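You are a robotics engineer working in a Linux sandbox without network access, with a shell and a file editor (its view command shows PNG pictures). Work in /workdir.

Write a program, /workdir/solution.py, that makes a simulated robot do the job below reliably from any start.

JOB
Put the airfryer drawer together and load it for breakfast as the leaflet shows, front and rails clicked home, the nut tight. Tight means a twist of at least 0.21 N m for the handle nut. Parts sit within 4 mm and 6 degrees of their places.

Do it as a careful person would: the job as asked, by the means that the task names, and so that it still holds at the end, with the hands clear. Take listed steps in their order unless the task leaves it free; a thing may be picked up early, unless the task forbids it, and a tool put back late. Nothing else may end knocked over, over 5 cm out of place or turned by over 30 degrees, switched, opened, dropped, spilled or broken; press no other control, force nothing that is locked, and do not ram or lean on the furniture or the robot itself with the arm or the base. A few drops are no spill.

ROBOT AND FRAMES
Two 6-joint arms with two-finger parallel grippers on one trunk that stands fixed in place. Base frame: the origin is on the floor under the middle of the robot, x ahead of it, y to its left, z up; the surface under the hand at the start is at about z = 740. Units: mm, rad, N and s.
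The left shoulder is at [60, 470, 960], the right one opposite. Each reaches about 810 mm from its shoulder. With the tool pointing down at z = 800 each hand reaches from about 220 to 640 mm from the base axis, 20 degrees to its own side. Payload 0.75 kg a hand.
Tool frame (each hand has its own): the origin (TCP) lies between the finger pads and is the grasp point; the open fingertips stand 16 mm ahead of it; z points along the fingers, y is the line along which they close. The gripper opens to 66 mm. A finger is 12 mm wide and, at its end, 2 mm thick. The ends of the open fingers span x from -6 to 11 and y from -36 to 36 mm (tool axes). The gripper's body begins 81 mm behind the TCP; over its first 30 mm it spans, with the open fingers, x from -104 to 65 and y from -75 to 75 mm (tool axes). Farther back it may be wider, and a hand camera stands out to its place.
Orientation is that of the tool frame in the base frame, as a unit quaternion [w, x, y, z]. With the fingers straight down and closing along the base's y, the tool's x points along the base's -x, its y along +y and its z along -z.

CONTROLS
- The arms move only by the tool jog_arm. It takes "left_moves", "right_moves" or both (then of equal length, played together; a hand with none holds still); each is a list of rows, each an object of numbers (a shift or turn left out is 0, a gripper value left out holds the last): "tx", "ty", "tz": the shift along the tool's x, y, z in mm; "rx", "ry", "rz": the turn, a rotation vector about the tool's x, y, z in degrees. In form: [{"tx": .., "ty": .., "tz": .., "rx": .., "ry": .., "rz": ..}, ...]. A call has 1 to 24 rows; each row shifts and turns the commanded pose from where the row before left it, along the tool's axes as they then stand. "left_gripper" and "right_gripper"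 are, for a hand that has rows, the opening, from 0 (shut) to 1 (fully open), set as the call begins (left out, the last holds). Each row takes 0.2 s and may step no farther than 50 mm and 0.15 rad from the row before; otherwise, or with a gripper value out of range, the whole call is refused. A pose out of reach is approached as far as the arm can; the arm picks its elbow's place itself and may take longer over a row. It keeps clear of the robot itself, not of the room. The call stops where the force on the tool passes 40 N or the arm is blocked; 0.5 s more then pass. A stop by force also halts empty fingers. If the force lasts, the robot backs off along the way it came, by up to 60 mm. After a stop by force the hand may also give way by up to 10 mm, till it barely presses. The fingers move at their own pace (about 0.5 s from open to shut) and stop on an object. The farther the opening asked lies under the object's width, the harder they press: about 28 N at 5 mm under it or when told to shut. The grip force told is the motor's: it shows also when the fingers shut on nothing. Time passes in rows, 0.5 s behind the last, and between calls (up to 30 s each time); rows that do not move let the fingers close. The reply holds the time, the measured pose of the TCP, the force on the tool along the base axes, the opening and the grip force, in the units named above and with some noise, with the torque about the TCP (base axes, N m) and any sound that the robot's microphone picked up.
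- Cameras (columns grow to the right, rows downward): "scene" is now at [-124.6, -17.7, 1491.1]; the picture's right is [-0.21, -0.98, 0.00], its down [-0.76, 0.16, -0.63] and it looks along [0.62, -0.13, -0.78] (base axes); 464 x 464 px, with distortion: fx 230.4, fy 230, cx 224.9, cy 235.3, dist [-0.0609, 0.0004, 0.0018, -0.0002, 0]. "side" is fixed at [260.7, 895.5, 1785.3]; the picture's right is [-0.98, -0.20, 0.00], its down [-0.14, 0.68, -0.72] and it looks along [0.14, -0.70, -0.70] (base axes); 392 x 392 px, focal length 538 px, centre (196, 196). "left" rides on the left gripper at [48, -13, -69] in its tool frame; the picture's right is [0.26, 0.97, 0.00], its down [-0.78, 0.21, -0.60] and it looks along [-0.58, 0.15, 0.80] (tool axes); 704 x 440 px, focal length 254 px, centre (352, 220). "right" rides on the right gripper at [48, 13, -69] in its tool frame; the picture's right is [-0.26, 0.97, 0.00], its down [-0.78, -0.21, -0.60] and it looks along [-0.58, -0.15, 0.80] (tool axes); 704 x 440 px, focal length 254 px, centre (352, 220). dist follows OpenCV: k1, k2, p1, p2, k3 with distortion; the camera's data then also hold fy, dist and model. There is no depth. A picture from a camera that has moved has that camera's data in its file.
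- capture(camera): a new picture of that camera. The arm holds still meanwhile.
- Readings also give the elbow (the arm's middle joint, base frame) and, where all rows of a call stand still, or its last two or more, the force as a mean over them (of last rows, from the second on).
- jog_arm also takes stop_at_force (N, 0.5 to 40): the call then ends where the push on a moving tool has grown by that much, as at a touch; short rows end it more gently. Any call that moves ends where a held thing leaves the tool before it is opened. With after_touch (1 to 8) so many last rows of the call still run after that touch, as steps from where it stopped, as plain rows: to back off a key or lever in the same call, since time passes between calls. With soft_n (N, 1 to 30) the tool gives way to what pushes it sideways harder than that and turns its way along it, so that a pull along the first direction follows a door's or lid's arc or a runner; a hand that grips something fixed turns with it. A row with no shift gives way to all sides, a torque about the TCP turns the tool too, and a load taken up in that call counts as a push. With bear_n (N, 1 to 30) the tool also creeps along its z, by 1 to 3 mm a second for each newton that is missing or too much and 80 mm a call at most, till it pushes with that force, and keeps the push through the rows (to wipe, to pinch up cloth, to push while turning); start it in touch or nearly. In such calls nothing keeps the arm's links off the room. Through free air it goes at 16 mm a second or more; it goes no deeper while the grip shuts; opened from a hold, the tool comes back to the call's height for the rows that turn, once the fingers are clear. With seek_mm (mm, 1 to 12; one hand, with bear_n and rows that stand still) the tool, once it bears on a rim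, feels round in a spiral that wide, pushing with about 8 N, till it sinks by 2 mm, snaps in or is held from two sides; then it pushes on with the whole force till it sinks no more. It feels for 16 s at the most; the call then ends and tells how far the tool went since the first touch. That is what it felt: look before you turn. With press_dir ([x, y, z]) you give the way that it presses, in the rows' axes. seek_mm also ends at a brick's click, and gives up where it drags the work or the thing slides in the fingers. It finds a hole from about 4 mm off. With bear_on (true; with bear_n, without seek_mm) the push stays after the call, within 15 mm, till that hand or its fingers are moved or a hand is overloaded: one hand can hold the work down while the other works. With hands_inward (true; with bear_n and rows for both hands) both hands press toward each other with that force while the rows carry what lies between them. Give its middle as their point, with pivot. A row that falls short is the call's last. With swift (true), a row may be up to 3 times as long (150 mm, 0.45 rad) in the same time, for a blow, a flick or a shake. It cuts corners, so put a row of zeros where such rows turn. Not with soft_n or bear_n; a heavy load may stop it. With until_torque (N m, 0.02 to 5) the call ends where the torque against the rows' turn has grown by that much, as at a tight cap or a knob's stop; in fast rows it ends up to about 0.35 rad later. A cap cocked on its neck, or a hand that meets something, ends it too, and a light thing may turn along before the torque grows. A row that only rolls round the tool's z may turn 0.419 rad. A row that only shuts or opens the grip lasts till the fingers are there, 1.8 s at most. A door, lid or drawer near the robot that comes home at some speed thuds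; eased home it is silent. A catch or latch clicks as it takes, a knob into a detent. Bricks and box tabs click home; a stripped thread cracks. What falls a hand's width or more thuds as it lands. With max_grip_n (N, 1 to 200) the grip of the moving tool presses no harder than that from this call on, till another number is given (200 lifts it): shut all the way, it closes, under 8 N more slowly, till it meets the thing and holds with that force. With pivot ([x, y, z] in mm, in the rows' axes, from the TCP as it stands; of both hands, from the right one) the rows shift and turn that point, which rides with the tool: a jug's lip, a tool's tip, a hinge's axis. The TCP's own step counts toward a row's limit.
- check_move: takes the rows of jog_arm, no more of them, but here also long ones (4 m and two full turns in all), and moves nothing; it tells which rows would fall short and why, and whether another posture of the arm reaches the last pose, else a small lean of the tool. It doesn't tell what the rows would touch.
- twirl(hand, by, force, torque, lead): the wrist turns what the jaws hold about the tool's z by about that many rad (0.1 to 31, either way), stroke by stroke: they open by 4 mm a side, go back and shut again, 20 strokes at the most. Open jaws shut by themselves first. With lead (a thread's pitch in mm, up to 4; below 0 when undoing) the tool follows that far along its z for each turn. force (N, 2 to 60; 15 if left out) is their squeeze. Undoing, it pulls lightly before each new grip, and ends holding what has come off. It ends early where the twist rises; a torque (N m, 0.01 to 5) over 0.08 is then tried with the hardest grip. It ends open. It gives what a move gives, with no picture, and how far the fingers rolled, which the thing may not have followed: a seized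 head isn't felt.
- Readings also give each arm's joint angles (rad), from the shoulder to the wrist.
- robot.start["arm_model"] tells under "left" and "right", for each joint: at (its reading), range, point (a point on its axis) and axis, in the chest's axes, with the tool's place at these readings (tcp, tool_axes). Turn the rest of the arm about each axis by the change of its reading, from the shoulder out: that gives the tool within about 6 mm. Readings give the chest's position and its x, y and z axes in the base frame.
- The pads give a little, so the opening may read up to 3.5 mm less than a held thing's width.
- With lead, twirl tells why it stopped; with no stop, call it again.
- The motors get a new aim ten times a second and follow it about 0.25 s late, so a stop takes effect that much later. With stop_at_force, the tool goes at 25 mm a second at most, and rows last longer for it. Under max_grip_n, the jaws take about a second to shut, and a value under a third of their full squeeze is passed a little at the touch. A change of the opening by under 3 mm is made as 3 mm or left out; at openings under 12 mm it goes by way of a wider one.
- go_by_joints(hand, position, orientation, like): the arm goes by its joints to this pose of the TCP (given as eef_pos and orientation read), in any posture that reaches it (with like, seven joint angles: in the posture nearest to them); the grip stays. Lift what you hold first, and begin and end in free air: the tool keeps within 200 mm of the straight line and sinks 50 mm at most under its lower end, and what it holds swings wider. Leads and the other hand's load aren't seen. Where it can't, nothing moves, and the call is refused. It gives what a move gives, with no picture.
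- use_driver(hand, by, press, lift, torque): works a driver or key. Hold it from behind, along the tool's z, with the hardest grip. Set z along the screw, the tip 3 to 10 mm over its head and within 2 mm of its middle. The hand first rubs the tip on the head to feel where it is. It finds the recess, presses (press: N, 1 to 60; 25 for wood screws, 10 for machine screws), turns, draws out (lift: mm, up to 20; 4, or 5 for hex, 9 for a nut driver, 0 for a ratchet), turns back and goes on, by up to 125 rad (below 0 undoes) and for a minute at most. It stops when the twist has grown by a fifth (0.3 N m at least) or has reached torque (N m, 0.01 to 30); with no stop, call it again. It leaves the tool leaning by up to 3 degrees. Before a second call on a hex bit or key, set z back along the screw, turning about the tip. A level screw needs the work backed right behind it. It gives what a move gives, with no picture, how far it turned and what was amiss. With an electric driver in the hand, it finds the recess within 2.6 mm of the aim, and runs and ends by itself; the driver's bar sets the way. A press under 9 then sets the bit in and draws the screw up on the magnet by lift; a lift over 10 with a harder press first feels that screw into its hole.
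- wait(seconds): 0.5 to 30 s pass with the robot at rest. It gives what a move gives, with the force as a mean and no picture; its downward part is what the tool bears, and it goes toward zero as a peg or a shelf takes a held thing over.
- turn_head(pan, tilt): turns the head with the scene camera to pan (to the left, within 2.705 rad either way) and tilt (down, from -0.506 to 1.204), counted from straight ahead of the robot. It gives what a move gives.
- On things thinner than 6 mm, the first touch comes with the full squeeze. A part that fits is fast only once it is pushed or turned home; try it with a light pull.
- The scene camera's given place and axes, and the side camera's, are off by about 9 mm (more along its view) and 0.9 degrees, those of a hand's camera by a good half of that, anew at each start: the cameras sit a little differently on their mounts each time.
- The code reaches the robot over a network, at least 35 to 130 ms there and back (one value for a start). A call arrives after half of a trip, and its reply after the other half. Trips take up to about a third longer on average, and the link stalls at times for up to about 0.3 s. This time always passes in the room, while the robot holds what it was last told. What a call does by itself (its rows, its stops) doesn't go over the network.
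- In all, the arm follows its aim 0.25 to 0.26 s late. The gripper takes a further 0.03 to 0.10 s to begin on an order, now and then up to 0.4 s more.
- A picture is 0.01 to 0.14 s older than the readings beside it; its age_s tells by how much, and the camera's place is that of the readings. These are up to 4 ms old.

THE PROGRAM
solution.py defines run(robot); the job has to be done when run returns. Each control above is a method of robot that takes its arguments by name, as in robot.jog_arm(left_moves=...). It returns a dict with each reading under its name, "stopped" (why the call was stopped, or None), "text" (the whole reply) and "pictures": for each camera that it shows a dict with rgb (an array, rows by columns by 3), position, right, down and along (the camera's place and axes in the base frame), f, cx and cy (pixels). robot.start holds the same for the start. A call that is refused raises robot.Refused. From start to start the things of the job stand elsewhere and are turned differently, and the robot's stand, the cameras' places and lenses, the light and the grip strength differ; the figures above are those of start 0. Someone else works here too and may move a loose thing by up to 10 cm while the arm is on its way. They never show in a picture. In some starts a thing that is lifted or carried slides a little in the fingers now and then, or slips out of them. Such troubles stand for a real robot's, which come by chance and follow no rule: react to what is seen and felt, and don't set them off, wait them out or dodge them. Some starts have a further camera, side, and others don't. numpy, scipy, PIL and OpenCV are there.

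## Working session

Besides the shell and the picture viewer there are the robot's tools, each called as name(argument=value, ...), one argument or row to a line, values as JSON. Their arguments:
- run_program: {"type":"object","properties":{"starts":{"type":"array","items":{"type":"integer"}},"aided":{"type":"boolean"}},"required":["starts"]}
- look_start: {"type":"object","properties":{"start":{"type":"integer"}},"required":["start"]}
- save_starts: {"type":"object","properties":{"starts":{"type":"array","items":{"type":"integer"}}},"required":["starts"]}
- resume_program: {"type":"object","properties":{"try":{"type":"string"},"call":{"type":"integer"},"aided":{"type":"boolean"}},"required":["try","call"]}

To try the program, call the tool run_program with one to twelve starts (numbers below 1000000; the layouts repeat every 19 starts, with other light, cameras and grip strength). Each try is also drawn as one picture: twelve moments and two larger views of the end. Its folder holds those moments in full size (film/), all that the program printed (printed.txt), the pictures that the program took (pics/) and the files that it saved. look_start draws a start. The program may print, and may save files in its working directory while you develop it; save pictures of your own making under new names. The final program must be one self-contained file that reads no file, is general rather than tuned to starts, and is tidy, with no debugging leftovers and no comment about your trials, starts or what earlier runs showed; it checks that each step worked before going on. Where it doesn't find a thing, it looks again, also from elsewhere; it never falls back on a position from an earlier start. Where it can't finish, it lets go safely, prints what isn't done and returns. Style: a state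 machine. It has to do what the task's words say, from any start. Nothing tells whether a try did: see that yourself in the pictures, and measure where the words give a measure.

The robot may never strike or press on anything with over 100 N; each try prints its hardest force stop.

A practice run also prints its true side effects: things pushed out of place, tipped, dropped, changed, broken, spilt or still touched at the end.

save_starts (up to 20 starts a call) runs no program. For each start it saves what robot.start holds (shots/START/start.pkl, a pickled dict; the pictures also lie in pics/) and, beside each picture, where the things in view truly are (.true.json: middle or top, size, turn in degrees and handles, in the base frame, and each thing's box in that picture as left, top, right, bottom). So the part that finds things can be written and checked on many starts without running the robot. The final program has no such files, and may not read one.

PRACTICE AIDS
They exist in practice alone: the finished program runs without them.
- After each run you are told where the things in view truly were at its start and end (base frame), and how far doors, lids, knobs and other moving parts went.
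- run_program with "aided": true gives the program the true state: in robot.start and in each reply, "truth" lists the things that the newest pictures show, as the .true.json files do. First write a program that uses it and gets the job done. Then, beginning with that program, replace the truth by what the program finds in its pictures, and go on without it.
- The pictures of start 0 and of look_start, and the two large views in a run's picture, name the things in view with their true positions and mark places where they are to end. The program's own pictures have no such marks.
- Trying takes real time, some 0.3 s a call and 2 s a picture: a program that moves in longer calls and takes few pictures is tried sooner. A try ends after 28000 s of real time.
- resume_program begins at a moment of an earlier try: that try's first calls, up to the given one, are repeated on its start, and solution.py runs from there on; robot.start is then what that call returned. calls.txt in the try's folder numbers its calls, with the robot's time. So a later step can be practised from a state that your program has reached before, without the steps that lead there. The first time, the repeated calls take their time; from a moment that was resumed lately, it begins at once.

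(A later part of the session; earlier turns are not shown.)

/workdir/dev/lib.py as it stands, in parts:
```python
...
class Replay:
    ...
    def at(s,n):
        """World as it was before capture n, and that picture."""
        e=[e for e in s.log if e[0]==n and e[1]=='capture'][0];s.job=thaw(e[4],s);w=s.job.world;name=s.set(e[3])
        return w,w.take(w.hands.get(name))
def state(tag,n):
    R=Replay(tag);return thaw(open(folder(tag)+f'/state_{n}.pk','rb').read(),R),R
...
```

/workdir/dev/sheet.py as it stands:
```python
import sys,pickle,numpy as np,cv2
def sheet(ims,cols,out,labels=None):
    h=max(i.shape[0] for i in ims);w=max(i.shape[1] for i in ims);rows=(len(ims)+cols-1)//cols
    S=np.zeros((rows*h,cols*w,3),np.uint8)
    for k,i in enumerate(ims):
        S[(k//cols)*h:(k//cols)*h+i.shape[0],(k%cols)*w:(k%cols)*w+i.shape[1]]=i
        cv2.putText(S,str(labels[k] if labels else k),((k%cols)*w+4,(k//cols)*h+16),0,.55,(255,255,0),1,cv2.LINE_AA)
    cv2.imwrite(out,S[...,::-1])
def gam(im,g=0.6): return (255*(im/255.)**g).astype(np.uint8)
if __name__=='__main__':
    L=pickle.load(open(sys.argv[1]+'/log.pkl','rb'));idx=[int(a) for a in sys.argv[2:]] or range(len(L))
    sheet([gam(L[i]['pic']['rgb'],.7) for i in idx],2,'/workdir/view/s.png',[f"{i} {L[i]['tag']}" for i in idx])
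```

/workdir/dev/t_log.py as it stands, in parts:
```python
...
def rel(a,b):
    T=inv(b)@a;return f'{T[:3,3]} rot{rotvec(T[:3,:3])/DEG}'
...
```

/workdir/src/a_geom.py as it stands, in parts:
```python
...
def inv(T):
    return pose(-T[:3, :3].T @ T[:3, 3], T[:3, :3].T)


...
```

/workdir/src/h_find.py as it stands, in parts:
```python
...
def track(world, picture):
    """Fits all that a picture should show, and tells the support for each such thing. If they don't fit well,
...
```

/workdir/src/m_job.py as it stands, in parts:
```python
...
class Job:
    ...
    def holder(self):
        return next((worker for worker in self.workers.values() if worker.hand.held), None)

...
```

```bash
cd /workdir; cat src/i_move.py; sed -n 1,212p src/e_world.py | sed -n '60,212p'
```

```text
# ---------------------------------------------------------------- moving a hand among the things

def lifted(T, height):
    return pose(height * UP) @ T


def apart(A, B):
    """How far two poses are apart, a turn counting as its way at 100 mm."""
    d = between(A, B)
    return max(np.linalg.norm(d[:3]), 100 * np.linalg.norm(d[3:]))


class Mover:
    """Takes one hand to true poses, and looks through its camera."""

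    def __init__(self, world, hand):
        self.world, self.hand, self.arm = world, hand, hand.arm

    def bodies(self, T):
        """The hand and its load with the tool at T."""
        shift = T @ inv(self.hand.T)
        return self.hand.bodies(T) + [(thing.shape, shift @ thing.T) for thing in self.world.things if thing.rides_on(self.hand)]

    def joints(self, T):
        """The joint angles for T, which is first drawn toward the shoulder if it's too far away."""
        while self.arm.stretch(T) > 596:
            T = pose(2 * unit((self.arm.shoulder - apply(T, (0, 0, -HAND))) * [1, 1, .2])) @ T
        return self.hand.joints_for(T)

    def sampled(self, a, b, step):
        n = int(max(apart(self.arm.forward(a), self.arm.forward(b)) / step, np.abs(b - a).max() * 150 / step)) + 1
        return list(np.linspace(a, b, n + 1)[1:])

    def ascent(self, T, q, height, step):
        """The joint angles from q, at which the tool is at T, straight up to a height."""
        path = [q]
        for rise in np.linspace(0, height - T[2, 3], int((height - T[2, 3]) / step) + 2)[1:] if height > T[2, 3] else ():
            path.append(np.clip(path[-1] + wrap(self.joints(lifted(T, rise)) - path[-1]), JOINT_LOW, JOINT_HIGH))
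        return path

    def route(self, goal, step):
        """A free way to the joint angles goal, as low as may be: up, across and down."""
        world, hand = self.world, self.hand
        obstacles = world.obstacles(but=[hand])
        ends = [hand.T, hand.pose_at(goal)]
        rooms = [world.room(self.bodies(T), obstacles) for T in ends]
        trunk = min(15., self.arm.trunk_gap(np.array(ends)).min() - 4)

        def free(path, growth):
            for q in path[::max(1, int(24 / step))]:
                T = hand.pose_at(q)
                need = min(20., *(room - 2 + max(growth * apart(T, end), apart(T, end) / 4 - 40) for room, end in zip(rooms, ends)))
                if self.arm.trunk_gap(T) < trunk or not world.clear(self.bodies(T), obstacles, need):
                    return False
            return True

        low = min(T[2, 3] for T in ends)
        for height in (0, low + 35, low + 70, low + 110, low + 160, 1080):
            up, down = (self.ascent(T, q, height, step) for T, q in zip(ends, (self.arm.q, goal)))
            across = self.sampled(up[-1], down[-1], step)
            if free(across, .15) and free(up[1:] + down[1:], 0):
                return up[1:] + up[-1:] * (len(up) > 1) + across + down[::-1]
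        return None

    def reach_one(self, goals):
        """Goes through free air to the first of some joint angles to which it finds a way, and tells whether there is one."""
        for goal in itertools.islice(goals, 5):
            path = self.route(goal, 22. if self.hand.held else 36.)
            if path:
                stopped = self.arm.follow(path, settle=True)
                if stopped:
                    raise Trouble(f'the {self.arm.side} hand was stopped on its way: {stopped}')
                return True
        return False

    def travel(self, T):
        if not self.reach_one([self.joints(T)]):
            raise Trouble(f'the {self.arm.side} hand has no free way')

    def line(self, goal, step):
        """The joint angles along a straight line from the tool's pose to goal."""
        start, path = self.hand.T, [self.arm.q]
        n = int(apart(start, goal) / step) + 1
        for k in range(1, n + 1):
            path.append(self.hand.joints_for(blend(start, goal, k / n), path[-1]))
        return path[1:]

    def glide(self, goal, step=10., settle=True, **how):
        """Goes straight to goal; tells why it was stopped, if it was."""
        return self.arm.follow(self.line(goal, step), settle=settle, **how)

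    def come_to(self, goal, within=.7, tries=4):
        """Goes to a goal nearby until the readings agree with it."""
        for _ in range(tries):
            if apart(self.hand.T, goal) < within or self.glide(goal, 6.):
                break
        return apart(self.hand.T, goal)

    def park(self):
        """Holds the hand up at its own side, out of the other's way."""
        T = pose((450, -430 * self.arm.sign, 1150), ry(-80 * DEG) @ DOWN)
        if apart(self.arm.forward(self.arm.q), T) > 40:
            self.travel(self.hand.pose_at(self.arm.solve(T)))
        if not self.arm.in_step:
            self.arm.fall_in_step()

    def face(self, target, distance, heights=(90, 75, 60), across=None):
        """Turns the camera on target, with the picture's width along the direction across if one is given."""
        world, hand = self.world, self.hand

        def cost(view):
            T, q, (height, _) = view
            wide = T[:3, :3] @ hand.camera.local[:3, 0]
            askew = 0 if across is None else 2 * np.arccos(min(1, abs(wide @ across)))
            return abs(heights[0] - height) / 25 + askew + .4 * abs(q[3]) + .25 * np.abs(q - self.arm.q).sum()

        if self.arm.width < OPEN - 5:
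            self.arm.grip(OPEN)
        obstacles = world.obstacles(but=[hand])
        views = sorted(world.views(hand, target, distance, heights), key=cost)[:40]
        return self.reach_one(q for T, q, _ in views if world.clear(self.bodies(T), obstacles, 20))

    def watch(self, part, base):
        """Puts the camera where it can best tell how a part stands to the one that is to take it, if it can."""
        world, hand, now = self.world, self.hand, self.arm.q
        obstacles, other, options = world.obstacles(but=[hand]), world.other(hand).bodies(), {}
        for distance in (230, 310, 400):
            views = world.views(hand, (part.middle + base.middle) / 2, distance, (28, 42, 58), range(0, 360, 45))
            for T, q, way in sorted(views, key=lambda view: np.abs(view[1] - now).sum() + 2 * abs(view[1][3])):
                if (way in options or q[4] < .3 or abs(q[3]) > 1.9 or not world.clear(hand.bodies(T), obstacles, 25)
                        or least_gap(hand.bodies(T), other, 70, 70) < 70):
                    continue
                self.arm.q = q
                cost = np.log(vagueness(world, hand.camera.picture, part, base)) + .05 * np.abs(q - now).sum()
                options[way] = cost + .5 * hand.misgivings(T), q
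                self.arm.q = now
            if len(options) > 5:
                break
        return self.reach_one(q for _, q in sorted(options.values(), key=lambda option: option[0]))


def vagueness(world, picture, part, base):
    """About how far off a picture from its camera's present place would leave the part's foot, sideways of base."""
    at = np.c_[np.eye(3), -skew(part.T[:3, 3] - CENTRE)][:2]
    total = 0
    for thing in (part, base):
        about = np.linalg.inv(twist(thing.middle))
        H = about.T @ np.diag(spread(4., 3.) ** -2.) @ about
        edges = world.in_view(picture, thing)
        if len(edges):
            J = Trace(picture, thing, edges).J
            H += J.T @ (J * edges.weight[:, None]) / (1 + edges.weight.sum() / 60)
        total += np.trace(at @ np.linalg.solve(H, at.T))
    return np.sqrt(total)
    def loosen(self, sigma):
        self.known.loosen(self.block, sigma)

    @property
    def local(self):
        return nudge(self.nominal, self.known.x[self.block])

    @property
    def T(self):
        return self.parent.T @ self.local if self.parent else self.local

    def rides_on(self, other):
        return self.parent is other or (isinstance(self.parent, Frame) and self.parent.rides_on(other))

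    @property
    def carried(self):
        return isinstance(self.parent, Hand) or (self.parent is not None and self.parent.carried)

    def motion(self):
        """How the frame moves about CENTRE with each entry of the filter's vector."""
        G = self.parent.motion() if self.parent else np.zeros((6, len(self.known.x)))
        G[:, self.block] += twist(self.T[:3, 3], self.parent.T[:3, :3] if self.parent else np.eye(3))
        return G


class Camera(Frame):
    white = np.full(3, 150.)


class Hand:
    """Where an arm's tool truly is: its joints have offsets and give under their load, and a rest changes as it moves."""

    DRIFT = spread(2.2, .45)

    def __init__(self, known, arm):
        self.known, self.arm, self.last, self.parent = known, arm, arm.q, None
        self.held, self.grasp, self.sightings, self.shunned = None, None, 0, []
        self.offset = known.claim(np.array([1.2, 1.5, 1.5, 2.2, 2.2, 2.8]) * DEG)
        self.give = known.claim(np.array([.02, .5, .4, .3, .4, .2]) * DEG)
        self.drift = known.claim(self.DRIFT)
        right, down = [-.256 * arm.sign, .9667, 0], [-.7757, -.2054 * arm.sign, -.5967]
        self.mount = pose((47.8, 12.6 * arm.sign, -69.3), square_up(np.c_[right, down, np.cross(right, down)]))
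        self.camera = Camera(known, self.mount, spread(5., .4), self)

    def see(self, C):
        """Takes the arm's present place from its camera's, whose offset from the tool's reading it learns meanwhile."""
        if self.arm.fresh:
            self.sightings += 1
            self.mount = blend(self.mount, inv(self.arm.forward(self.arm.q)) @ C, 1 / min(self.sightings, 30))
        self.arm.q, self.arm.fresh = self.arm.solve(C @ inv(self.mount)), False

    def load(self, q):
        """Each joint's load by the arm's weight, about 1 at the most."""
        T, axes, points = self.arm.chain(q)
        weight = apply(T, (-5, 0, -100))
        return np.sum(np.cross(weight - points, -UP) * axes, 1) / [500, 500, 400, 100, 100, 10]

    def error(self, q):
        return self.known.x[self.offset] + self.known.x[self.give] * self.load(q)

    def pose_at(self, q):
        return nudge(self.arm.forward(q + self.error(q)), self.known.x[self.drift])

    def joints_for(self, T, near=None):
        """The readings at which the tool is truly at T."""
        q = self.arm.solve(nudge(T, -self.known.x[self.drift]), near)
        return q - self.error(q)

    @property
    def T(self):
        return self.pose_at(self.arm.q)

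    def motion(self):
        T, axes, points = self.arm.chain(self.arm.q)
        G = np.zeros((6, len(self.known.x)))
        G[:, self.offset] = np.c_[np.cross(axes, CENTRE - points), axes].T
        G[:, self.give] = G[:, self.offset] * self.load(self.arm.q)
        G[:, self.drift] = twist(T[:3, 3])
        return G

    def loosen(self, sigma):
        self.known.loosen(self.drift, sigma)

    def catch_up(self, unsure=0.):
        """Forgets some of the changing error, by how far the joints have gone and by what else has happened."""
        gone = np.linalg.norm((self.arm.q - self.last) * [1, 1, 1, 1, 1, .5])
        self.known.fade(self.drift, np.exp(-gone ** 2 / 2 - gone / 12 - unsure - .003), self.DRIFT)
        self.last = self.arm.q

    def misgivings(self, T):
        """How much each of many poses is like those at which the hand has met trouble."""
        return sum(np.exp(-np.sum(np.square((T - bad)[..., :3, :] / [.7, .7, .7, 70]), (-1, -2))) for bad in self.shunned)

    def bodies(self, T=None, width=None):
        """The shapes of the hand and their poses."""
        T, width = self.T if T is None else T, self.arm.width if width is None else width
        return hand_bodies(T, width) + [(FOREARM_SHAPE, self.arm.forearm(T))]


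class Thing(Frame):
    """A part, or the board."""

    def __init__(self, known, kind, colour):
        super().__init__(known, np.eye(4), np.zeros(6))
        self.kind, self.colour, self.shape, self.found = KINDS[kind], colour, KINDS[kind].shape, False
        self.name, self.best, self.votes = f'{colour} {kind}' if kind == 'mould' else kind, None, 0.
        self.seat, self.seated, self.doubted, self.came_from = None, False, False, None
        self.detours = self.misses = self.searches = self.shifts = 0

    @property
    def middle(self):
        return apply(self.T, self.kind.middle)

    def put(self, T, sigma, parent=None):
        super().put(T, sigma, parent)
        self.found = True

    def turn_like(self, T):
        """Of the poses in which it looks the same, takes the one nearest to T."""
        step, axis, period = inv(self.T) @ T, self.kind.axis, self.kind.period
        if axis is None:
            turn = rz(period * round(yaw_of(step) / period))
        else:
            turn = rot(axis * (rotvec(step[:3, :3]) @ axis))
        self.nominal = self.nominal @ pose(R=turn)


class Seat:
    """Where a part belongs on its base, how far above that place it first meets the base, and under which height it
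    has found its way in.

    Some parts are pushed home with a force, and for some the hand may feel about for the way in. Before it is
    lined up, a part waits a little aside of its entry, and over it."""

    def __init__(self, base, place, entry, caught, push=0., feel=0., aside=0., over=22., play=1.2, turn=0.):
        self.base, self.local = base, pose(place, rz(turn * DEG))
        self.entry, self.caught, self.push, self.feel = entry, caught, push, feel
        self.waiting, self.play, self.costs = pose((aside, 0, entry + over)), play, None

    @property
    def T(self):
        return self.base.T @ self.local

    @property
    def goal(self):
        """The place once the base is exactly in its own."""
        return self.base.seat.goal @ self.local if self.base.seat else self.T

    def height(self, part):
        return (inv(self.T) @ part.T)[2, 3]

    def on(self, pan_pose):
        return (self.base.seat.on(pan_pose) if self.base.seat else pan_pose) @ self.local
```

```bash
cd /workdir; cat src/d_arm.py; cat dev/tr.sh; ls dev; ls | head -30
```

```text
# ---------------------------------------------------------------- an arm: kinematics and friction

UPPER_ARM, FOREARM, HAND = np.array([59.55, 0., 300.]), 300., 199.8
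UPPER, CROOK, REACH = np.linalg.norm(UPPER_ARM), np.arctan2(UPPER_ARM[0], UPPER_ARM[2]), 598.
JOINT_LOW = np.array([-3., -1.75, .1, -2.6, .12, -3.])
JOINT_HIGH = np.array([3., 1.18, 3.05, 2.6, 2.15, 3.])
DOWN = np.diag([-1., 1., -1.])
OPEN = 66.
HAND_POINTS = np.array([(x, y, -90) for x in (-104, -48, 8, 65) for y in (-75, -25, 25, 75) if abs(x + 20) > 60 or abs(y) > 60]
                       + [(x, y, -170) for x in (-50, 50) for y in (-55, 55)]
                       + [(0, k * y, z) for k in (1, -1) for y, z in ((35, 16), (65, -40))], float)


class Trouble(Exception):
    """A step didn't go as planned."""


class Arm:
    """One arm, in the terms of its own readings. Its moves allow for the sag and the friction of its joints."""

    def __init__(self, rig, side):
        self.rig, self.side = rig, side
        self.sign = 1 if side == 'right' else -1
        self.shoulder = np.array([60., -470. * self.sign, 960.])
        self.q, self.width, self.twist, self.fresh = None, OPEN, 0., False
        self.aim, self.bias, self.in_step = None, np.zeros(6), False

    def chain(self, q):
        """The tool's pose, and the axis of each joint with a point on it."""
        R0 = rz(q[0])
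        R1 = R0 @ ry(q[1])
        R2 = R1 @ ry(q[2])
        R3 = R2 @ rz(q[3])
        R4 = R3 @ ry(q[4])
        elbow = self.shoulder + R1 @ UPPER_ARM
        wrist = elbow + R2[:, 2] * FOREARM
        return (pose(wrist + R4[:, 2] * HAND, R4 @ rz(q[5])),
                np.array([UP, R0[:, 1], R0[:, 1], R2[:, 2], R3[:, 1], R4[:, 2]]),
                np.array([self.shoulder, self.shoulder, elbow, wrist, wrist, wrist]))

    def forward(self, q):
        return self.chain(q)[0]

    def forearm(self, T):
        q = self.solve(T)
        return pose(self.shoulder + rz(q[0]) @ ry(q[1]) @ UPPER_ARM, rz(q[0]) @ ry(q[1] + q[2]))

    def stretch(self, T):
        """How far the wrist is from the shoulder with the tool at T, which may be many poses."""
        return np.linalg.norm(T[..., :3, 3] - T[..., :3, 2] * HAND - self.shoulder, axis=-1)

    def solve(self, T, near=None):
        """The joint angles that put the tool at T; the rolls may pass their limits to stay near the given angles."""
        x, y, z = np.moveaxis(T[..., :3, 3] - T[..., :3, 2] * HAND - self.shoulder, -1, 0)
        bend = np.arccos(np.clip((x * x + y * y + z * z - UPPER ** 2 - FOREARM ** 2) / (2 * UPPER * FOREARM), -1, 1))
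        q0, q2 = np.arctan2(y, x), bend + CROOK
        q1 = np.arctan2(np.hypot(x, y), z) - CROOK - np.arctan2(FOREARM * np.sin(bend), UPPER + FOREARM * np.cos(bend))
        c0, s0, c, s = (f(a)[..., None] for a in (q0, q1 + q2) for f in (np.cos, np.sin))
        out, aside, up = c0 * T[..., 0, :3] + s0 * T[..., 1, :3], c0 * T[..., 1, :3] - s0 * T[..., 0, :3], T[..., 2, :3]
        under, along = c * out - s * up, s * out + c * up
        q = np.stack([q0, q1, q2, np.arctan2(aside[..., 2], under[..., 2]), np.arccos(np.clip(along[..., 2], -1, 1)),
                      np.arctan2(along[..., 1], -along[..., 0])], -1)
        return q if near is None else near + wrap(q - near)

    @staticmethod
    def span(q):
        """How far the wrist is from the shoulder at these joint angles."""
        return np.sqrt(UPPER ** 2 + FOREARM ** 2 + 2 * UPPER * FOREARM * np.cos(np.maximum(q[..., 2] - CROOK, 0)))

    def trunk_gap(self, T):
        """How far the hand keeps from the robot's trunk and the arm's pedestal with the tool at T, which may be many poses."""
        X = HAND_POINTS @ T[..., :3, :3].swapaxes(-1, -2) + T[..., None, :3, 3]
        trunk = np.maximum(X[..., 0] - 185, X[..., 2] - 830)
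        pedestal = np.maximum(np.linalg.norm(X[..., :2] - self.shoulder[:2], axis=-1) - 99, X[..., 2] - 940)
        return np.minimum(trunk, pedestal).min(-1)

    def reaches(self, T, q, spare=0.):
        return (max(self.stretch(T) - 4, self.span(q)) < REACH - spare and np.all(q > JOINT_LOW) and np.all(q < JOINT_HIGH)
                and self.trunk_gap(T) > 3 * spare)

    def read(self, reply):
        self.q = self.solve(pose(reply[self.side + '_eef_pos'], from_quaternion(reply[self.side + '_orientation'])))
        self.width, self.fresh = reply[self.side + '_grip_width'], True
        self.twist = -self.forward(self.q)[:3, 2] @ reply[self.side + '_wrist_torque']

    def slack(self, q):
        """How far each joint's aim lies from it in the middle of its friction, and the half width of that."""
        upper, fore, hand = np.sin(q[1] + .196), np.sin(q[1] + q[2]), np.hypot(*self.forward(q)[:2, 2])
        shoulder, elbow = 21.5 * upper + 6.5 * fore + 3.3 * hand, 9 * fore + 4 * hand
        return (np.array([0, -shoulder, -elbow, 0, -3, 0]) / 1000,
                np.array([4.5, 4.6 + .38 * abs(shoulder), 6, 2.3, 1.2, 4.5]) / 1000)

    def rows_to(self, aims):
        """The rows that take the command through these joint angles."""
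        rows, aims = [], aims[::-1]
        while aims:
            step = inv(self.forward(self.aim)) @ self.forward(aims[-1])
            shift, turn = step[:3, 3], rotvec(step[:3, :3])
            n = int(max(np.linalg.norm(shift) / 45, np.linalg.norm(turn) / .14)) + 1
            if n > 1:
                aims += list(np.linspace(aims[-1], self.aim, n + 1)[1:-1])
            else:
                rows.append(dict(zip(('tx', 'ty', 'tz', 'rx', 'ry', 'rz'), map(float, np.r_[shift, turn / DEG]))))
                self.aim = aims.pop()
        return rows

    def jog(self, rows, **how):
        """Plays rows; tells why they were stopped or fell short, if they did."""
        for k in range(0, len(rows), 24):
            reply = self.rig.call('jog_arm', **{self.side + '_moves': rows[k:k + 24]}, **how)
            if reply['stopped']:
                self.lose_step()
                return reply['stopped']
            if 'out of reach' in reply['text']:
                self.lose_step()
                self.fall_in_step()
                return 'the pose is out of reach'
        return None

    def follow(self, path, settle=False, **how):
        """Goes through the joint angles of path. With settle, the joints end in the middle of their friction."""
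        lean, last, aims = np.zeros(6), self.q, []
        for q in path:
            lean = np.clip(lean + (q - last) / .002, -1, 1)
            sag, band = self.slack(q)
            aims.append(q + sag + self.bias + band * lean)
            last = q
        if settle:
            aims += [aims[-1], aims[-1], aims[-1] - band * lean * [1, 1, 1, 0, 0, 0]]
        start = self.q
        stopped = self.jog(self.rows_to(aims), **how)
        if not stopped:
            moved = np.abs(self.q - start) > .002
            self.bias += np.where(moved, .6, .3) * np.clip(path[-1] - self.q, -.03, .03) * [1, 1, 1, .5, .5, .5]
        return stopped

    def lose_step(self):
        """A stop leaves the command at the measured pose."""
        self.aim, self.in_step = self.q, False

    def fall_in_step(self):
        """Gives the arm an absolute command for the place where it is, which ends any push."""
        bias = self.bias * self.in_step
        aim = self.q + self.slack(self.q)[0] + bias
        T = self.forward(aim)
        like = np.insert(aim * [self.sign, 1, 1, self.sign, 1, self.sign], 2, 0)
        try:
            self.rig.call('go_by_joints', hand=self.side, position=T[:3, 3].tolist(),
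                          orientation=to_quaternion(T[:3, :3]), like=like.tolist())
            self.aim, self.bias, self.in_step = aim, bias, True
        except Trouble:
            self.in_step = False

    def bear(self, force, way, rows=6, **how):
        """Lets the tool creep along a way in its own axes until it presses with force, and eases off again."""
        self.rig.call('jog_arm', **{self.side + '_moves': [{'tz': 0}] * rows}, bear_n=force, press_dir=way.tolist(), **how)
        self.aim = self.q
        self.fall_in_step()

    def grip(self, width, squeeze=200., rows=({'tz': 0},), **how):
        return self.jog(list(rows), **{self.side + '_gripper': float(np.clip(width / OPEN, 0, 1))}, max_grip_n=squeeze, **how)

    def roll(self, width, squeeze, wait, angle, steps, **how):
        """Sets the grip, waits some rows for the fingers, and turns the tool about its own z."""
        self.aim = self.aim + [0, 0, 0, 0, 0, angle]
        return self.grip(width, squeeze, [{'tz': 0}] * wait + [{'rz': float(angle / DEG / steps)}] * steps, **how)


class Rig:
    """The robot: both arms, and whether its microphone has heard a catch take."""

    def __init__(self, robot):
        self.robot, self.clicked = robot, False
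        self.arms = {side: Arm(self, side) for side in ('left', 'right')}
        for arm in self.arms.values():
            arm.read(robot.start)
            arm.aim = arm.q + arm.slack(arm.q)[0]

    def call(self, control, **arguments):
        try:
            reply = getattr(self.robot, control)(**arguments)
        except self.robot.Refused as refusal:
            raise Trouble(f'{control} was refused: {refusal}')
        for arm in self.arms.values():
            if arm.side + '_eef_pos' in reply:
                arm.read(reply)
        self.clicked |= any(sound in str(reply.get('heard')) for sound in ('snap', 'click'))
        return reply
# tr.sh tag from to
awk -v a=$2 -v b=$3 '{n=substr($1,2,length($1)-2)+0; if (n>=a && n<=b) print}' $(ls -d /workdir/runs/*$1 | tail -1)/trace.txt | sed -e 's/  */ /g' -e 's/\[ /[/g' -e 's/; the commanded pose.*//' -e 's/, real.*//' | cut -c1-${4:-210}
__pycache__
build.py
clicks.py
col.py
crop.py
det0.py
det1.py
e1.py
ed.py
ends.py
ex.py
fin0.py
fin1.pkl
fin1.py
fit0.pkl
fit0.py
fit1.pkl
fit1.py
kin0.py
kin1.py
kin2.py
kin3.py
lay.py
leaf.py
lib.py
mkstate.py
nutlog.py
ov0.py
pall.sh
plan0.py
plot.py
resid.py
resid2.py
resume.txt
seeks.py
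servo0.py
servo1.py
servo2.py
servo3.py
shapes0.py
sheet.py
show.py
slips.py
stat0.py
stop.txt
t_body.py
t_collect.py
t_front.py
t_handle.py
t_log.py
t_nut.py
t_nut2.py
t_pan.py
t_servo.py
t_stair.py
tmp.py
tr.sh
dev
pics
runs
shots
solution.py
src
start0
view
```

```bash
cd /workdir/dev; sh tr.sh 041_start206 40 100 200; cat lib.py | head -80
```

```text
[44] closed 27.4 [-1. 0. -1.1] rot[0. -0. -0.]
[46] look r pan:0.77/29 front:0.74/130 rail:0.63/48 grip [0. 0.2 -0.7] rot[0.4 -0.2 0. ] w27.4
[46] == hand_over front (121 s
[48] look r front:0.75/130 plate:0.78/44 rail:0.78/26 grip [-0.2 0.2 -0.7] rot[0.4 -0.2 -0. ] w27.4
[52] look l front:0.83/88 
[54] look l front:0.83/110 
[59] closed 19.3 [-0.9 -0. -0.5] rot[-0. 0. 0.]
[64] look l front:0.81/97 grip [-0.4 0.1 -1. ] rot[2.2 -0.3 0.9] w19.3
[64] == set_down front (159 s
[66] look l board:0.85/34 front:0.79/105 plate:0.82/65 mould:0.79/55 grip [-0.4 0.1 -1.1] rot[2.2 -0.3 0.9] w19.3
[68] look l front:0.79/104 plate:0.83/65 mould:0.79/58 grip [-0.4 0.1 -1.1] rot[2.2 -0.3 0.9] w19.3
[72] look l board:0.85/35 front:0.33/85 plate:0.75/78 mould:0.72/33 mould:0.34/47 
[72] !! set_down: the front is not where it was
[72] == recover (173 s
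[72] == search front (173 s
[75] look l board:0.85/60 pan:0.76/42 front:0.17/54 plate:0.75/86 mould:0.70/30 mould:0.68/26 mould:0.46/30 
[75] == search front (179 s
[81] look r board:0.86/55 plate:0.70/88 mould:0.66/35 mould:0.74/26 mould:0.34/26 rail:0.79/84 rail:0.82/69 
[81] == search front (196 s
[81] == survey (196 s
import glob,sys,pickle,time,json
sys.path.insert(0,'/workdir/dev')
for _f in sorted(glob.glob('/workdir/src/*.py')): exec(compile(open(_f).read(),_f,'exec'),globals())
from sheet import sheet,gam
np.set_printoptions(precision=2,suppress=True,linewidth=170)
def overlay(w,pic,z=1,ctr=None,size=None,g=.7,fingers=False,things=None):
    im=gam(pic.rgb,g);size=size or tuple(int(v*z) for v in pic.size);ctr=pic.size/2-.5 if ctr is None else ctr;o=np.array(size)/2-.5-z*np.array(ctr)
    im=cv2.warpAffine(im,np.array([[z,0,o[0]],[0,z,o[1]]],float),size,flags=cv2.INTER_CUBIC);C=inv(pic.camera.T)
    for t in (w.things if things is None else things):
        e=w.in_view(pic,t)
        if not len(e): continue
        for p in pic.project(apply(C@t.T,e.point)): cv2.circle(im,tuple(((p*z+o)*16).astype(int)),12,(0,255,0),-1,cv2.LINE_AA,4)
    if fingers:
        for h in w.hands.values():
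            if h.camera is pic.camera:
                for s,T in h.bodies()[:2]:
                    X=apply(C@T,s.skin)
                    for p in pic.project(X[X[:,2]>5]): cv2.circle(im,tuple((np.clip(p*z+o,-99,3000)*16).astype(int)),12,(255,0,255),-1,cv2.LINE_AA,4)
    return im
exec(open('/workdir/dev/t_log.py').read())
np.set_printoptions(precision=2,suppress=True,linewidth=170)
def folder(tag): return sorted(glob.glob(f'/workdir/runs/*{tag}'))[-1]
def load(tag):
    f=open(folder(tag)+'/log.pk','rb');L=[]
    while True:
        try: L.append(pickle.load(f))
        except Exception: return L
def truth_of(start):
    out={}
    for c in ('scene','side','left','right'):
        try: T=json.load(open(f'/workdir/shots/{start%19}/pics/000_{c}.true.json'))['things']
        except Exception: continue
        for t in T: out[t['name'],tuple(t['centre'])]=t
    return list(out.values())
class Replay:
    Refused=ValueError
    def __init__(s,tag): s.log=load(tag);s.start=s.log[0][3];s.k=0
    def set(s,r): s.r=dict(r,pictures={k:dict(v,rgb=cv2.imdecode(v['rgb'],1)) for k,v in r['pictures'].items()});return list(r['pictures'])[0]
    def until_capture(s,w):
        while True:
            s.k+=1
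            if s.k>=len(s.log): return None
            n,c,a,r,S=s.log[s.k]
            if c=='capture': return s.set(r)
            for a in w.rig.arms.values(): a.read(r)
    def capture(s,camera): return s.r
    def captures(s): return [e[0] for e in s.log if e[1]=='capture']
    def at(s,n):
        """World as it was before capture n, and that picture."""
        e=[e for e in s.log if e[0]==n and e[1]=='capture'][0];s.job=thaw(e[4],s);w=s.job.world;name=s.set(e[3])
        return w,w.take(w.hands.get(name))
def state(tag,n):
    R=Replay(tag);return thaw(open(folder(tag)+f'/state_{n}.pk','rb').read(),R),R
def pp(T): return f'({T[0,3]:.0f},{T[1,3]:.0f},{yaw_of(T)/DEG:.0f})'
def true_at(R,n,name):
    return [(e[0],t['centre'],t['yaw'],t['tilt']) for e in R.log if e[0]==n for t in e[3].get('truth',[]) if t['name']==TN[name]]
```

```bash
cd /workdir/dev; cat t_log.py; cat show.py
```

```text
import pickle,time,os,io,types,traceback
np.set_printoptions(precision=1,suppress=True,linewidth=170)
def _shared():
    S={('g',k):v for k,v in globals().items() if isinstance(v,(type,types.FunctionType)) and not k.startswith('_') and (getattr(v,'__module__',None)==Job.__module__)}
    for k,v in KINDS.items(): S['kind',k]=v;S['shape',k]=v.shape
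    for k,v in GRASPS.items():
        for n,g in enumerate(v): S['grasp',k,n]=g
    return S
_S={}
def freeze(job):
    if not _S: _S.update({id(v):k for k,v in _shared().items()})
    f=io.BytesIO()
    class P(pickle.Pickler):
        def persistent_id(s,o):
            if o is job.world.rig.robot: return ('robot',)
            if isinstance(o,Picture): return ('picture',)
            if isinstance(o,Spy): return ('spy',)
            return _S.get(id(o))
    P(f).dump(job);return f.getvalue()
def thaw(b,robot):
    S=_shared();S['robot',]=robot;S['picture',]=None;S['spy',]=None
    class U(pickle.Unpickler):
        def persistent_load(s,k): return S[tuple(k)]
    job=U(io.BytesIO(b)).load();vars(job.world.rig).pop('call',None)
    fresh=Job(robot)
    for a,b in [(job,fresh),(job.world,fresh.world),(job.world.rig,fresh.world.rig),*zip(job.world.rig.arms.values(),fresh.world.rig.arms.values()),*zip(job.workers.values(),fresh.workers.values()),*zip(job.workers,fresh.workers),*zip([job.world.board]+job.world.parts,[fresh.world.board]+fresh.world.parts)]:
        for k,v in vars(b).items():
            if k not in vars(a): setattr(a,k,v)
    for a,b in zip(job.world.leaflet,fresh.world.leaflet):
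        for k,v in vars(b.seat).items():
            if k not in('base','costs') and (k!='local' or np.abs(a.seat.local-v).max()<3): setattr(a.seat,k,v)
    for w in job.workers.values(): w.picture=w.hand.camera.picture=Picture(dict(rgb=np.zeros((440,704,3),np.uint8),f=254.,cx=352,cy=220),w.hand.camera)
    return job
TN={'pan':'fryer pan','front':'drawer front','handle':'drawer handle','nut':'handle nut','plate':'crisper plate','teal mould':'teal egg mould','orange mould':'orange egg mould','rail':'notched rail','spit':'sausage spit','board':'white kitchen board'}
def versus(t,truth):
    c=apply(t.T,t.shape.centre);o=[x for x in truth if x['name']==TN[t.name]]
    if not o: return None,None
    x=min(o,key=lambda x:np.linalg.norm(c-x['centre']));return c-x['centre'],x
def rel(a,b):
    T=inv(b)@a;return f'{T[:3,3]} rot{rotvec(T[:3,:3])/DEG}'
def shares(m): return ' '.join(f'{t.name.split()[-1]}:{v.share:.2f}/{v.amount:.0f}' for t,v in m.seen.items() if v.amount>25 or t is m.hand.held)
class Spy:
    """Logs every call, with the state before it."""
    def __init__(s,job,first=0):
        rig=job.world.rig
        s.job,s.n,s.call,s.f,s.t,s.last=job,first,rig.call,open('log.pk','wb'),open('trace.txt','w'),{};rig.call=s
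        pickle.dump((first,'start',{},{k:v for k,v in rig.robot.start.items() if k!='pictures'},None),s.f)
    def say(s,*a): print(f'[{s.n}]',*a,file=s.t,flush=True)
    def __call__(s,control,**a):
        S=freeze(s.job) if control=='capture' else None
        r=s.call(control,**a);s.n+=1
        q=dict(r)
        if control!='capture': q.pop('pictures',None)
        else: q['pictures']={k:dict(v,rgb=cv2.imencode('.png',np.asarray(v['rgb']),[cv2.IMWRITE_PNG_COMPRESSION,1])[1]) for k,v in r['pictures'].items()}
        pickle.dump((s.n,control,a,q,S),s.f);s.f.flush();s.last=r
        if control=='capture': s.cap=r
        if 'clock' in r: s.clock=r['clock']
        if r.get('stopped') or r.get('heard'): s.say(f'   {control}: {str(r.get("stopped"))[:110]} {r.get("heard") or ""}')
        if 'the right tool went since the first touch' in r or 'the left tool went since the first touch' in r: s.say('   seek',[v for k,v in r.items() if 'first touch' in k])
        return r
def tell_plan(p):
    return f"{p.part.name} cost {p.cost:.1f} {p.hand.arm.side} tilt {p.grasp.tilt} at {p.grasp.point}"+(f" > {p.second.tilt}" if p.second else '')+(' final' if p.final else f' to {p.target[:2,3]}')
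def instrument(spy):
    def after(cls,name,f):
        old=getattr(cls,name)
        def new(self,*a,**k):
            r=old(self,*a,**k);f(self,r,*a,**k);return r
        setattr(cls,name,new)
    def look(m,r,*a,**k):
        if spy.job.state.__name__ in('run_down','pull_up') and m.share(m.world.nut)>.55: return
        h=m.hand.held or m.mate.hand.held;extra=''
        if h and h.seat and apart(h.T,h.seat.T)<130: extra=' seat '+rel(h.T,h.seat.T)
        if m.hand.held: extra+=f' grip {rel(m.hand.T,h.T@m.hand.grasp.T)} w{m.arm.width:.1f}'
        spy.say(f'  look {m.arm.side[0]}',shares(m),extra)
    after(Worker,'look',look)
    def closed(m,r,part,grasp):
        spy.say(f'  closed {m.arm.width:.1f}',rel(m.hand.T,part.T@grasp.T))
    after(Worker,'close_on',closed)
    def stroked(m,r,way,firm):
        if firm: spy.say(f'  firm {r:.2f} height {m.world.nut.seat.height(m.world.nut):.1f} handle {yaw_of(m.world.handle.local)/DEG:.1f}')
    after(Worker,'stroke',stroked)
    low=Worker.lower
    def lower(m,T):
        low(m,T);p=m.hand.held;d=(inv(p.seat.T)@p.T)[:3,3];g=(inv(p.seat.T)@T)[:3,3]
        if np.hypot(*g[:2])<20: vars(spy).setdefault('steps',[]).append(f'{g[2]:.0f}:{d[0]-g[0]:.1f},{d[1]-g[1]:.1f},{d[2]-g[2]:.1f}')
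    Worker.lower=lower
    tch=Worker.touched
    def touched(m,share):
        if getattr(spy,'steps',None): spy.say('  sink',' '.join(spy.steps));spy.steps=[]
        tch(m,share)
    Worker.touched=touched
    old=globals()['vagueness']
    def vag(world,picture,part,base):
        v=old(world,picture,part,base)
        if picture.camera.parent.held: spy.say(f'  vagueness {v:.2f}')
        return v
    globals()['vagueness']=vag
PLACES={'drawer front':[(121.3,0,52,0)],'drawer handle':[(169.9,0,64,0)],'handle nut':[(133.9,0,81,None)],'crisper plate':[(0,0,28.5,180)],'teal egg mould':[(-45,36,23.5,None),(45,-36,23.5,None)],'orange egg mould':[(45,36,23.5,None),(-45,-36,23.5,None)],'notched rail':[(0,78.5,79,180),(0,-78.5,79,180)],'sausage spit':[(x,-4.5,84,0) for x in(-60,-20,20,60)]}
def judge_truth(truth):
    pan=[t for t in truth if t['name']=='fryer pan']
    if not pan: return 'no pan'
    P=pose(np.array(pan[0]['centre'])-[0,0,41],rz(pan[0]['yaw']*DEG))@pose((-11.5,0,0));out=[];n=0;worst=0
    for t in truth:
        if t['name'] in PLACES:
            c=apply(inv(P),t['centre']);p=min(PLACES[t['name']],key=lambda p:np.linalg.norm(c-p[:3]));d=c-p[:3];n+=1
            dy=0 if p[3] is None else wrap(t['yaw']-pan[0]['yaw'],p[3] or 360);tl=t['tilt']*('spit' not in t['name']);worst=max(worst,np.linalg.norm(d))
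            if np.linalg.norm(d)>2.9 or abs(dy)>4 or tl>3: out.append(f"{t['name'].split()[-1]}{np.round(d).astype(int)}y{dy:.0f}t{tl}")
    return f'{n}/14 seen, worst {worst:.1f} '+' '.join(out[:5])
def run(robot):
    n=0;until=None
    if robot.start.get('clock',0)>1:
        tag,n=open('/workdir/dev/resume.txt').read().split()[:2];n=int(n)
        job=thaw(open(f'/workdir/runs/{tag}/state_{n}.pk','rb').read(),robot)
        try_seats(job.world);job.troubles=0
        for a in job.world.rig.arms.values():
            if a.side+'_eef_pos' in robot.start: a.read(robot.start)
    else: job=Job(robot)
    spy=Spy(job,n);instrument(spy);t0=time.time();stop=open('/workdir/dev/stop.txt').read().strip() if os.path.exists('/workdir/dev/stop.txt') else ''
    while job.state:
        name=job.state.__name__;before=job.troubles
        if not os.path.exists(f'state_{spy.n}.pk'): open(f'state_{spy.n}.pk','wb').write(freeze(job))
        if name not in('decide','deliver','run_down','pull_up'): spy.say(f'== {name}',tell_plan(job.plan) if name in('fetch',) else job.wanted().name if name=='search' else job.plan.part.name if name in('fit_in','set_down','hand_over','set_right') else '',f'({getattr(spy,"clock",0):.0f} s, real {time.time()-t0:.0f}, cpu {time.process_time():.0f})')
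        if stop and eval(stop): break
        if os.path.exists('/workdir/dev/exp.py'):
            G=dict(globals());exec(open('/workdir/dev/exp.py').read(),G)
            if G['when'](job,name,spy):
                try: G['experiment'](job,spy)
                except Exception: print(traceback.format_exc()[-700:])
                break
        try:
            out=io.StringIO()
            with contextlib.redirect_stdout(out): job.step()
            if out.getvalue(): spy.say('!!',out.getvalue().strip());print(f'[{spy.n}]',out.getvalue().strip()[:90])
        except Exception: spy.say(traceback.format_exc());print(traceback.format_exc()[-700:]);break
        if name=='check' or name=='inspect':
            for p in ([job.plan.part] if name=='check' else job.world.leaflet): spy.say('  sits',p.name,rel(p.T,p.seat.T))
    r=job.world.rig.call('capture',camera='scene')
    if 'truth' in r: print('JUDGE',judge_truth(r['truth']));spy.say('JUDGE',judge_truth(r['truth']))
    open('state_end.pk','wb').write(freeze(job))
    print(f'calls {spy.n} clock {getattr(spy,"clock",0):.0f} real {time.time()-t0:.0f} cpu {time.process_time():.0f} troubles {job.troubles}')
"""show.py tag n n ... : pictures with the state after tracking them (-b: before, -r raw, -z=part: zoom on the part)"""
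from lib import *
a=[x for x in sys.argv[2:] if not x.startswith('-')];R=Replay(sys.argv[1]);C=R.captures();ims=[];lab=[]
Z=[x[3:] for x in sys.argv if x.startswith('-z=')]
if not a: print(C);sys.exit()
for n in map(int,a):
    n=max(c for c in C if c<=n);w,p=R.at(n)
    if '-b' not in sys.argv: seen=track(w,p);print(n,' '.join(f'{t.name}:{v.share:.2f}/{v.amount:.0f}' for t,v in seen.items()))
    things=[] if '-r' in sys.argv else None
    if Z:
        t=R.job.plan.part if Z[0]=='plan' else getattr(w,Z[0]);X=apply(inv(p.camera.T),t.middle);z=np.clip(130/(t.shape.radius*254/X[2]),1,4)
        ims.append(overlay(w,p,z,p.project(X),(470,340),g=.6,things=things))
    else: ims.append(overlay(w,p,1.,g=.6,things=things))
    lab.append(n)
sheet(ims,3 if Z else 2,'/workdir/view/s.png',lab)
```

```bash
cd /workdir/dev; export OMP_NUM_THREADS=1 OPENBLAS_NUM_THREADS=1 PYTHONPATH=.:$PYTHONPATH; cat > tmp.py <<'E'
from lib import *
R=Replay('041_start206')
for n,c,a,r,S in R.log:
    if 64<=n<=76:
        t=[(x['centre'],x['yaw'],x['tilt']) for x in r.get('truth',[]) if x['name']=='drawer front']
        print(n,c,{k:(len(v) if isinstance(v,list) else v) for k,v in a.items()},r.get('left_eef_pos'),r.get('left_grip_width'),r.get('left_wrist_force'),t)
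job,R=state('041_start206',64)
p=job.plan;print(p.target,p.target@np.r_[0,0,42,1]);g=job.holder.hand.grasp;print(g.T,g.opening,g.release)
print(inv(job.world.board.T)@p.target)
for n in (66,68):
    w,pic=R.at(n);track(w,pic);print(n,rel(w.front.T,p.target))
E
python3 tmp.py; python3 show.py 041_start206 68 72
```

```text
64 capture {'camera': 'left'} None None None [([330.0, -7.0, 967.0], -30.0, 50)]
65 jog_arm {'left_moves': 22} [385.4, 305.1, 859.0] 19.3 [1.7, -0.9, 0.4] [([392.0, 314.0, 814.0], 29.0, 2)]
66 capture {'camera': 'left'} None None None [([392.0, 314.0, 814.0], 29.0, 2)]
67 jog_arm {'left_moves': 6} [383.9, 306.3, 845.0] 19.3 [-4.3, 2.7, 0.8] [([390.0, 315.0, 800.0], 29.0, 3)]
68 capture {'camera': 'left'} None None None [([390.0, 315.0, 801.0], 29.0, 3)]
69 jog_arm {'left_moves': 4} [386.6, 307.1, 835.1] 19.3 [-0.1, -1.0, 4.2] [([393.0, 315.0, 790.0], 29.0, 2)]
70 jog_arm {'left_moves': 1, 'left_gripper': 0.7515151515151516, 'max_grip_n': 200.0} [386.5, 307.6, 834.4] 49.4 [-0.1, -0.1, 3.6] [([399.0, 319.0, 788.0], 29.0, 12)]
71 jog_arm {'left_moves': 10} [398.4, 292.4, 890.5] 49.4 [-1.4, 0.6, -1.5] [([419.0, 329.0, 779.0], 37.0, 38)]
72 capture {'camera': 'left'} None None None [([419.0, 329.0, 779.0], 37.0, 38)]
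73 jog_arm {'left_moves': 1, 'left_gripper': 1.0, 'max_grip_n': 200.0} [398.2, 292.0, 890.8] 66.0 [-1.7, 1.1, -1.0] [([419.0, 329.0, 779.0], 37.0, 38)]
74 jog_arm {'left_moves': 8} [408.4, 288.6, 1023.3] 66.0 [4.3, -2.0, 1.0] [([419.0, 329.0, 779.0], 37.0, 38)]
75 capture {'camera': 'left'} None None None [([419.0, 329.0, 779.0], 37.0, 38)]
76 jog_arm {'left_moves': 24} [451.0, 430.3, 1148.9] 66.0 [6.1, -3.8, 3.1] [([419.0, 329.0, 779.0], 37.0, 38)]
[[  0.88  -0.48   0.   389.61]
 [  0.48   0.88   0.   312.36]
 [  0.     0.     1.   748.24]
 [  0.     0.     0.     1.  ]] [389.61 312.36 790.24   1.  ]
[[-0.    1.    0.    0.  ]
 [ 0.94  0.    0.34 -4.83]
 [ 0.34  0.   -0.94 84.88]
 [ 0.    0.    0.    1.  ]] 33.6 28.6
[[  -0.46   -0.89    0.   -233.86]
 [   0.89   -0.46    0.   -107.66]
 [   0.      0.      1.      0.27]
 [   0.      0.      0.      1.  ]]
66 [-0.19 -2.63 23.6 ] rot[-0.46 -0.66 -0.23]
68 [-2.44 -1.03 10.  ] rot[-0.25  0.13  0.07]
68 board:0.82/19 front:0.79/104 plate:0.83/65 teal mould:0.82/10 orange mould:0.79/58
72 board:0.85/35 pan:0.85/19 front:0.33/85 plate:0.75/78 teal mould:0.79/17 teal mould:0.72/33 orange mould:0.34/47 rail:0.82/15
```

View /workdir/view/s.png

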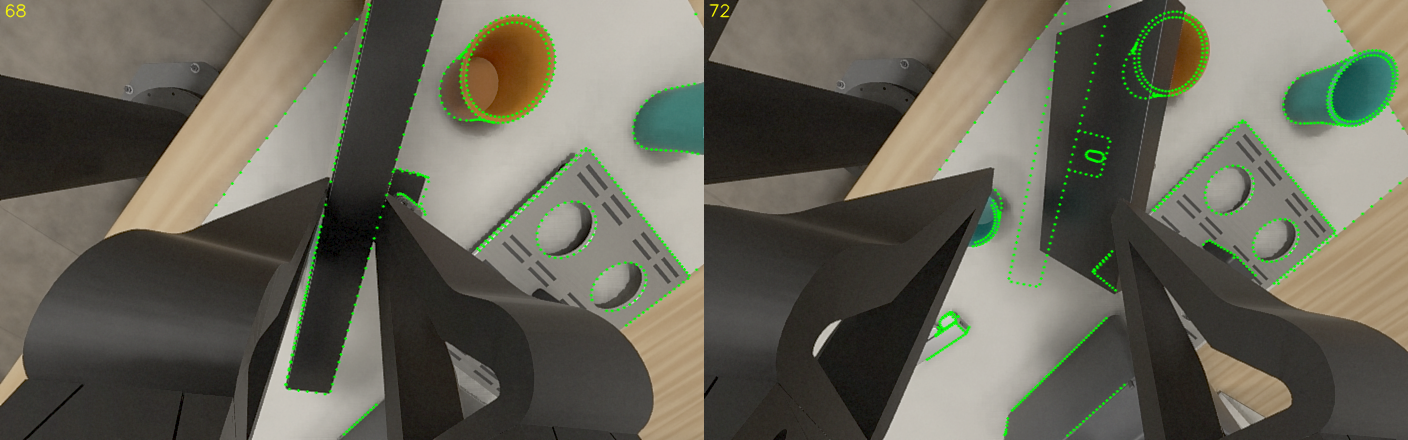

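```bash
cd /workdir/dev; export OMP_NUM_THREADS=1 OPENBLAS_NUM_THREADS=1 PYTHONPATH=.:$PYTHONPATH; sh tr.sh 041_start200 100 135 170; cat > tmp.py <<'E'
from lib import *
R=Replay('041_start200')
last=None
for n,c,a,r,S in R.log:
    t=[(x['centre'],x['yaw'],x['tilt']) for x in r.get('truth',[]) if x['name']=='drawer front']
    if t and t!=last and n<140:
        print(n,c,{k:(len(v) if isinstance(v,list) else v) for k,v in a.items()},r.get('left_eef_pos'),r.get('right_eef_pos'),t);last=t
E
python3 tmp.py; grep -l "set_down front" ../runs/*/trace.txt | wc -l;  grep -A12 "== set_down front" ../runs/*/trace.txt | grep '!!' | cut -c1-150; cat slips.py
```

```text
[104] look l board:0.84/42 pan:0.84/94 
[106] look l board:0.83/27 pan:0.79/88 
[109] closed 2.9 [-1.1 -0. 0.1] rot[-0. -0.1 0. ]
[112] == search pan (263 s
[117] look r board:0.85/48 pan:0.82/86 mould:0.69/25 
[117] == arrange (277 s
[117] == fetch front cost 2.2 right tilt 0 at [0. 0. 76.] final (277 s
[122] look r board:0.85/33 pan:0.67/30 front:0.84/65 spit:0.83/29 spit:0.83/27 
[124] look r front:0.05/84 spit:0.83/27 
[124] !! fetch: the front is no longer before the fingers
[124] == recover (295 s
[125] == search front (299 s
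[128] look r board:0.85/71 pan:0.76/40 front:0.07/54 spit:0.85/33 handle:0.82/30 rail:0.77/61 rail:0.85/43 
[128] == search front (303 s
[134] look l board:0.82/35 pan:0.84/46 spit:0.79/34 spit:0.78/31 spit:0.84/29 handle:0.78/26 rail:0.79/29 
[134] == search front (325 s
[134] == survey (325 s
0 start {} [270.0, 105.9, 1082.3] [348.3, -230.7, 1049.2] [([500.0, -254.0, 790.0], -90.0, 0)]
123 jog_arm {'right_moves': 10} [453.3, 428.2, 1153.0] [496.7, -242.2, 861.6] [([480.0, -177.0, 779.0], -110.0, 38)]
6
../runs/025_start0/trace.txt-[225] !! fit_in: the right hand has no free way
../runs/025_start14/trace.txt-[675] !! fit_in: the right hand has no free way
../runs/041_start206/trace.txt-[72] !! set_down: the front is not where it was
from lib import *
for d in sorted(glob.glob('/workdir/runs/0*/log.pk')):
    tag=d.split('/')[-2]
    if tag[:3]<sys.argv[1]: continue
    try: L=load(tag)
    except Exception: continue
    out=[]
    for e in L:
        s=str(e[3].get('stopped') or '')+' '+str(e[3].get('heard') or '')
        if any(k in s for k in('left the','leaves','thud','slip','crack','no longer')): out.append(f'{e[0]} {s[:90]}')
    if out: print(tag,len(L),out[:3])
```

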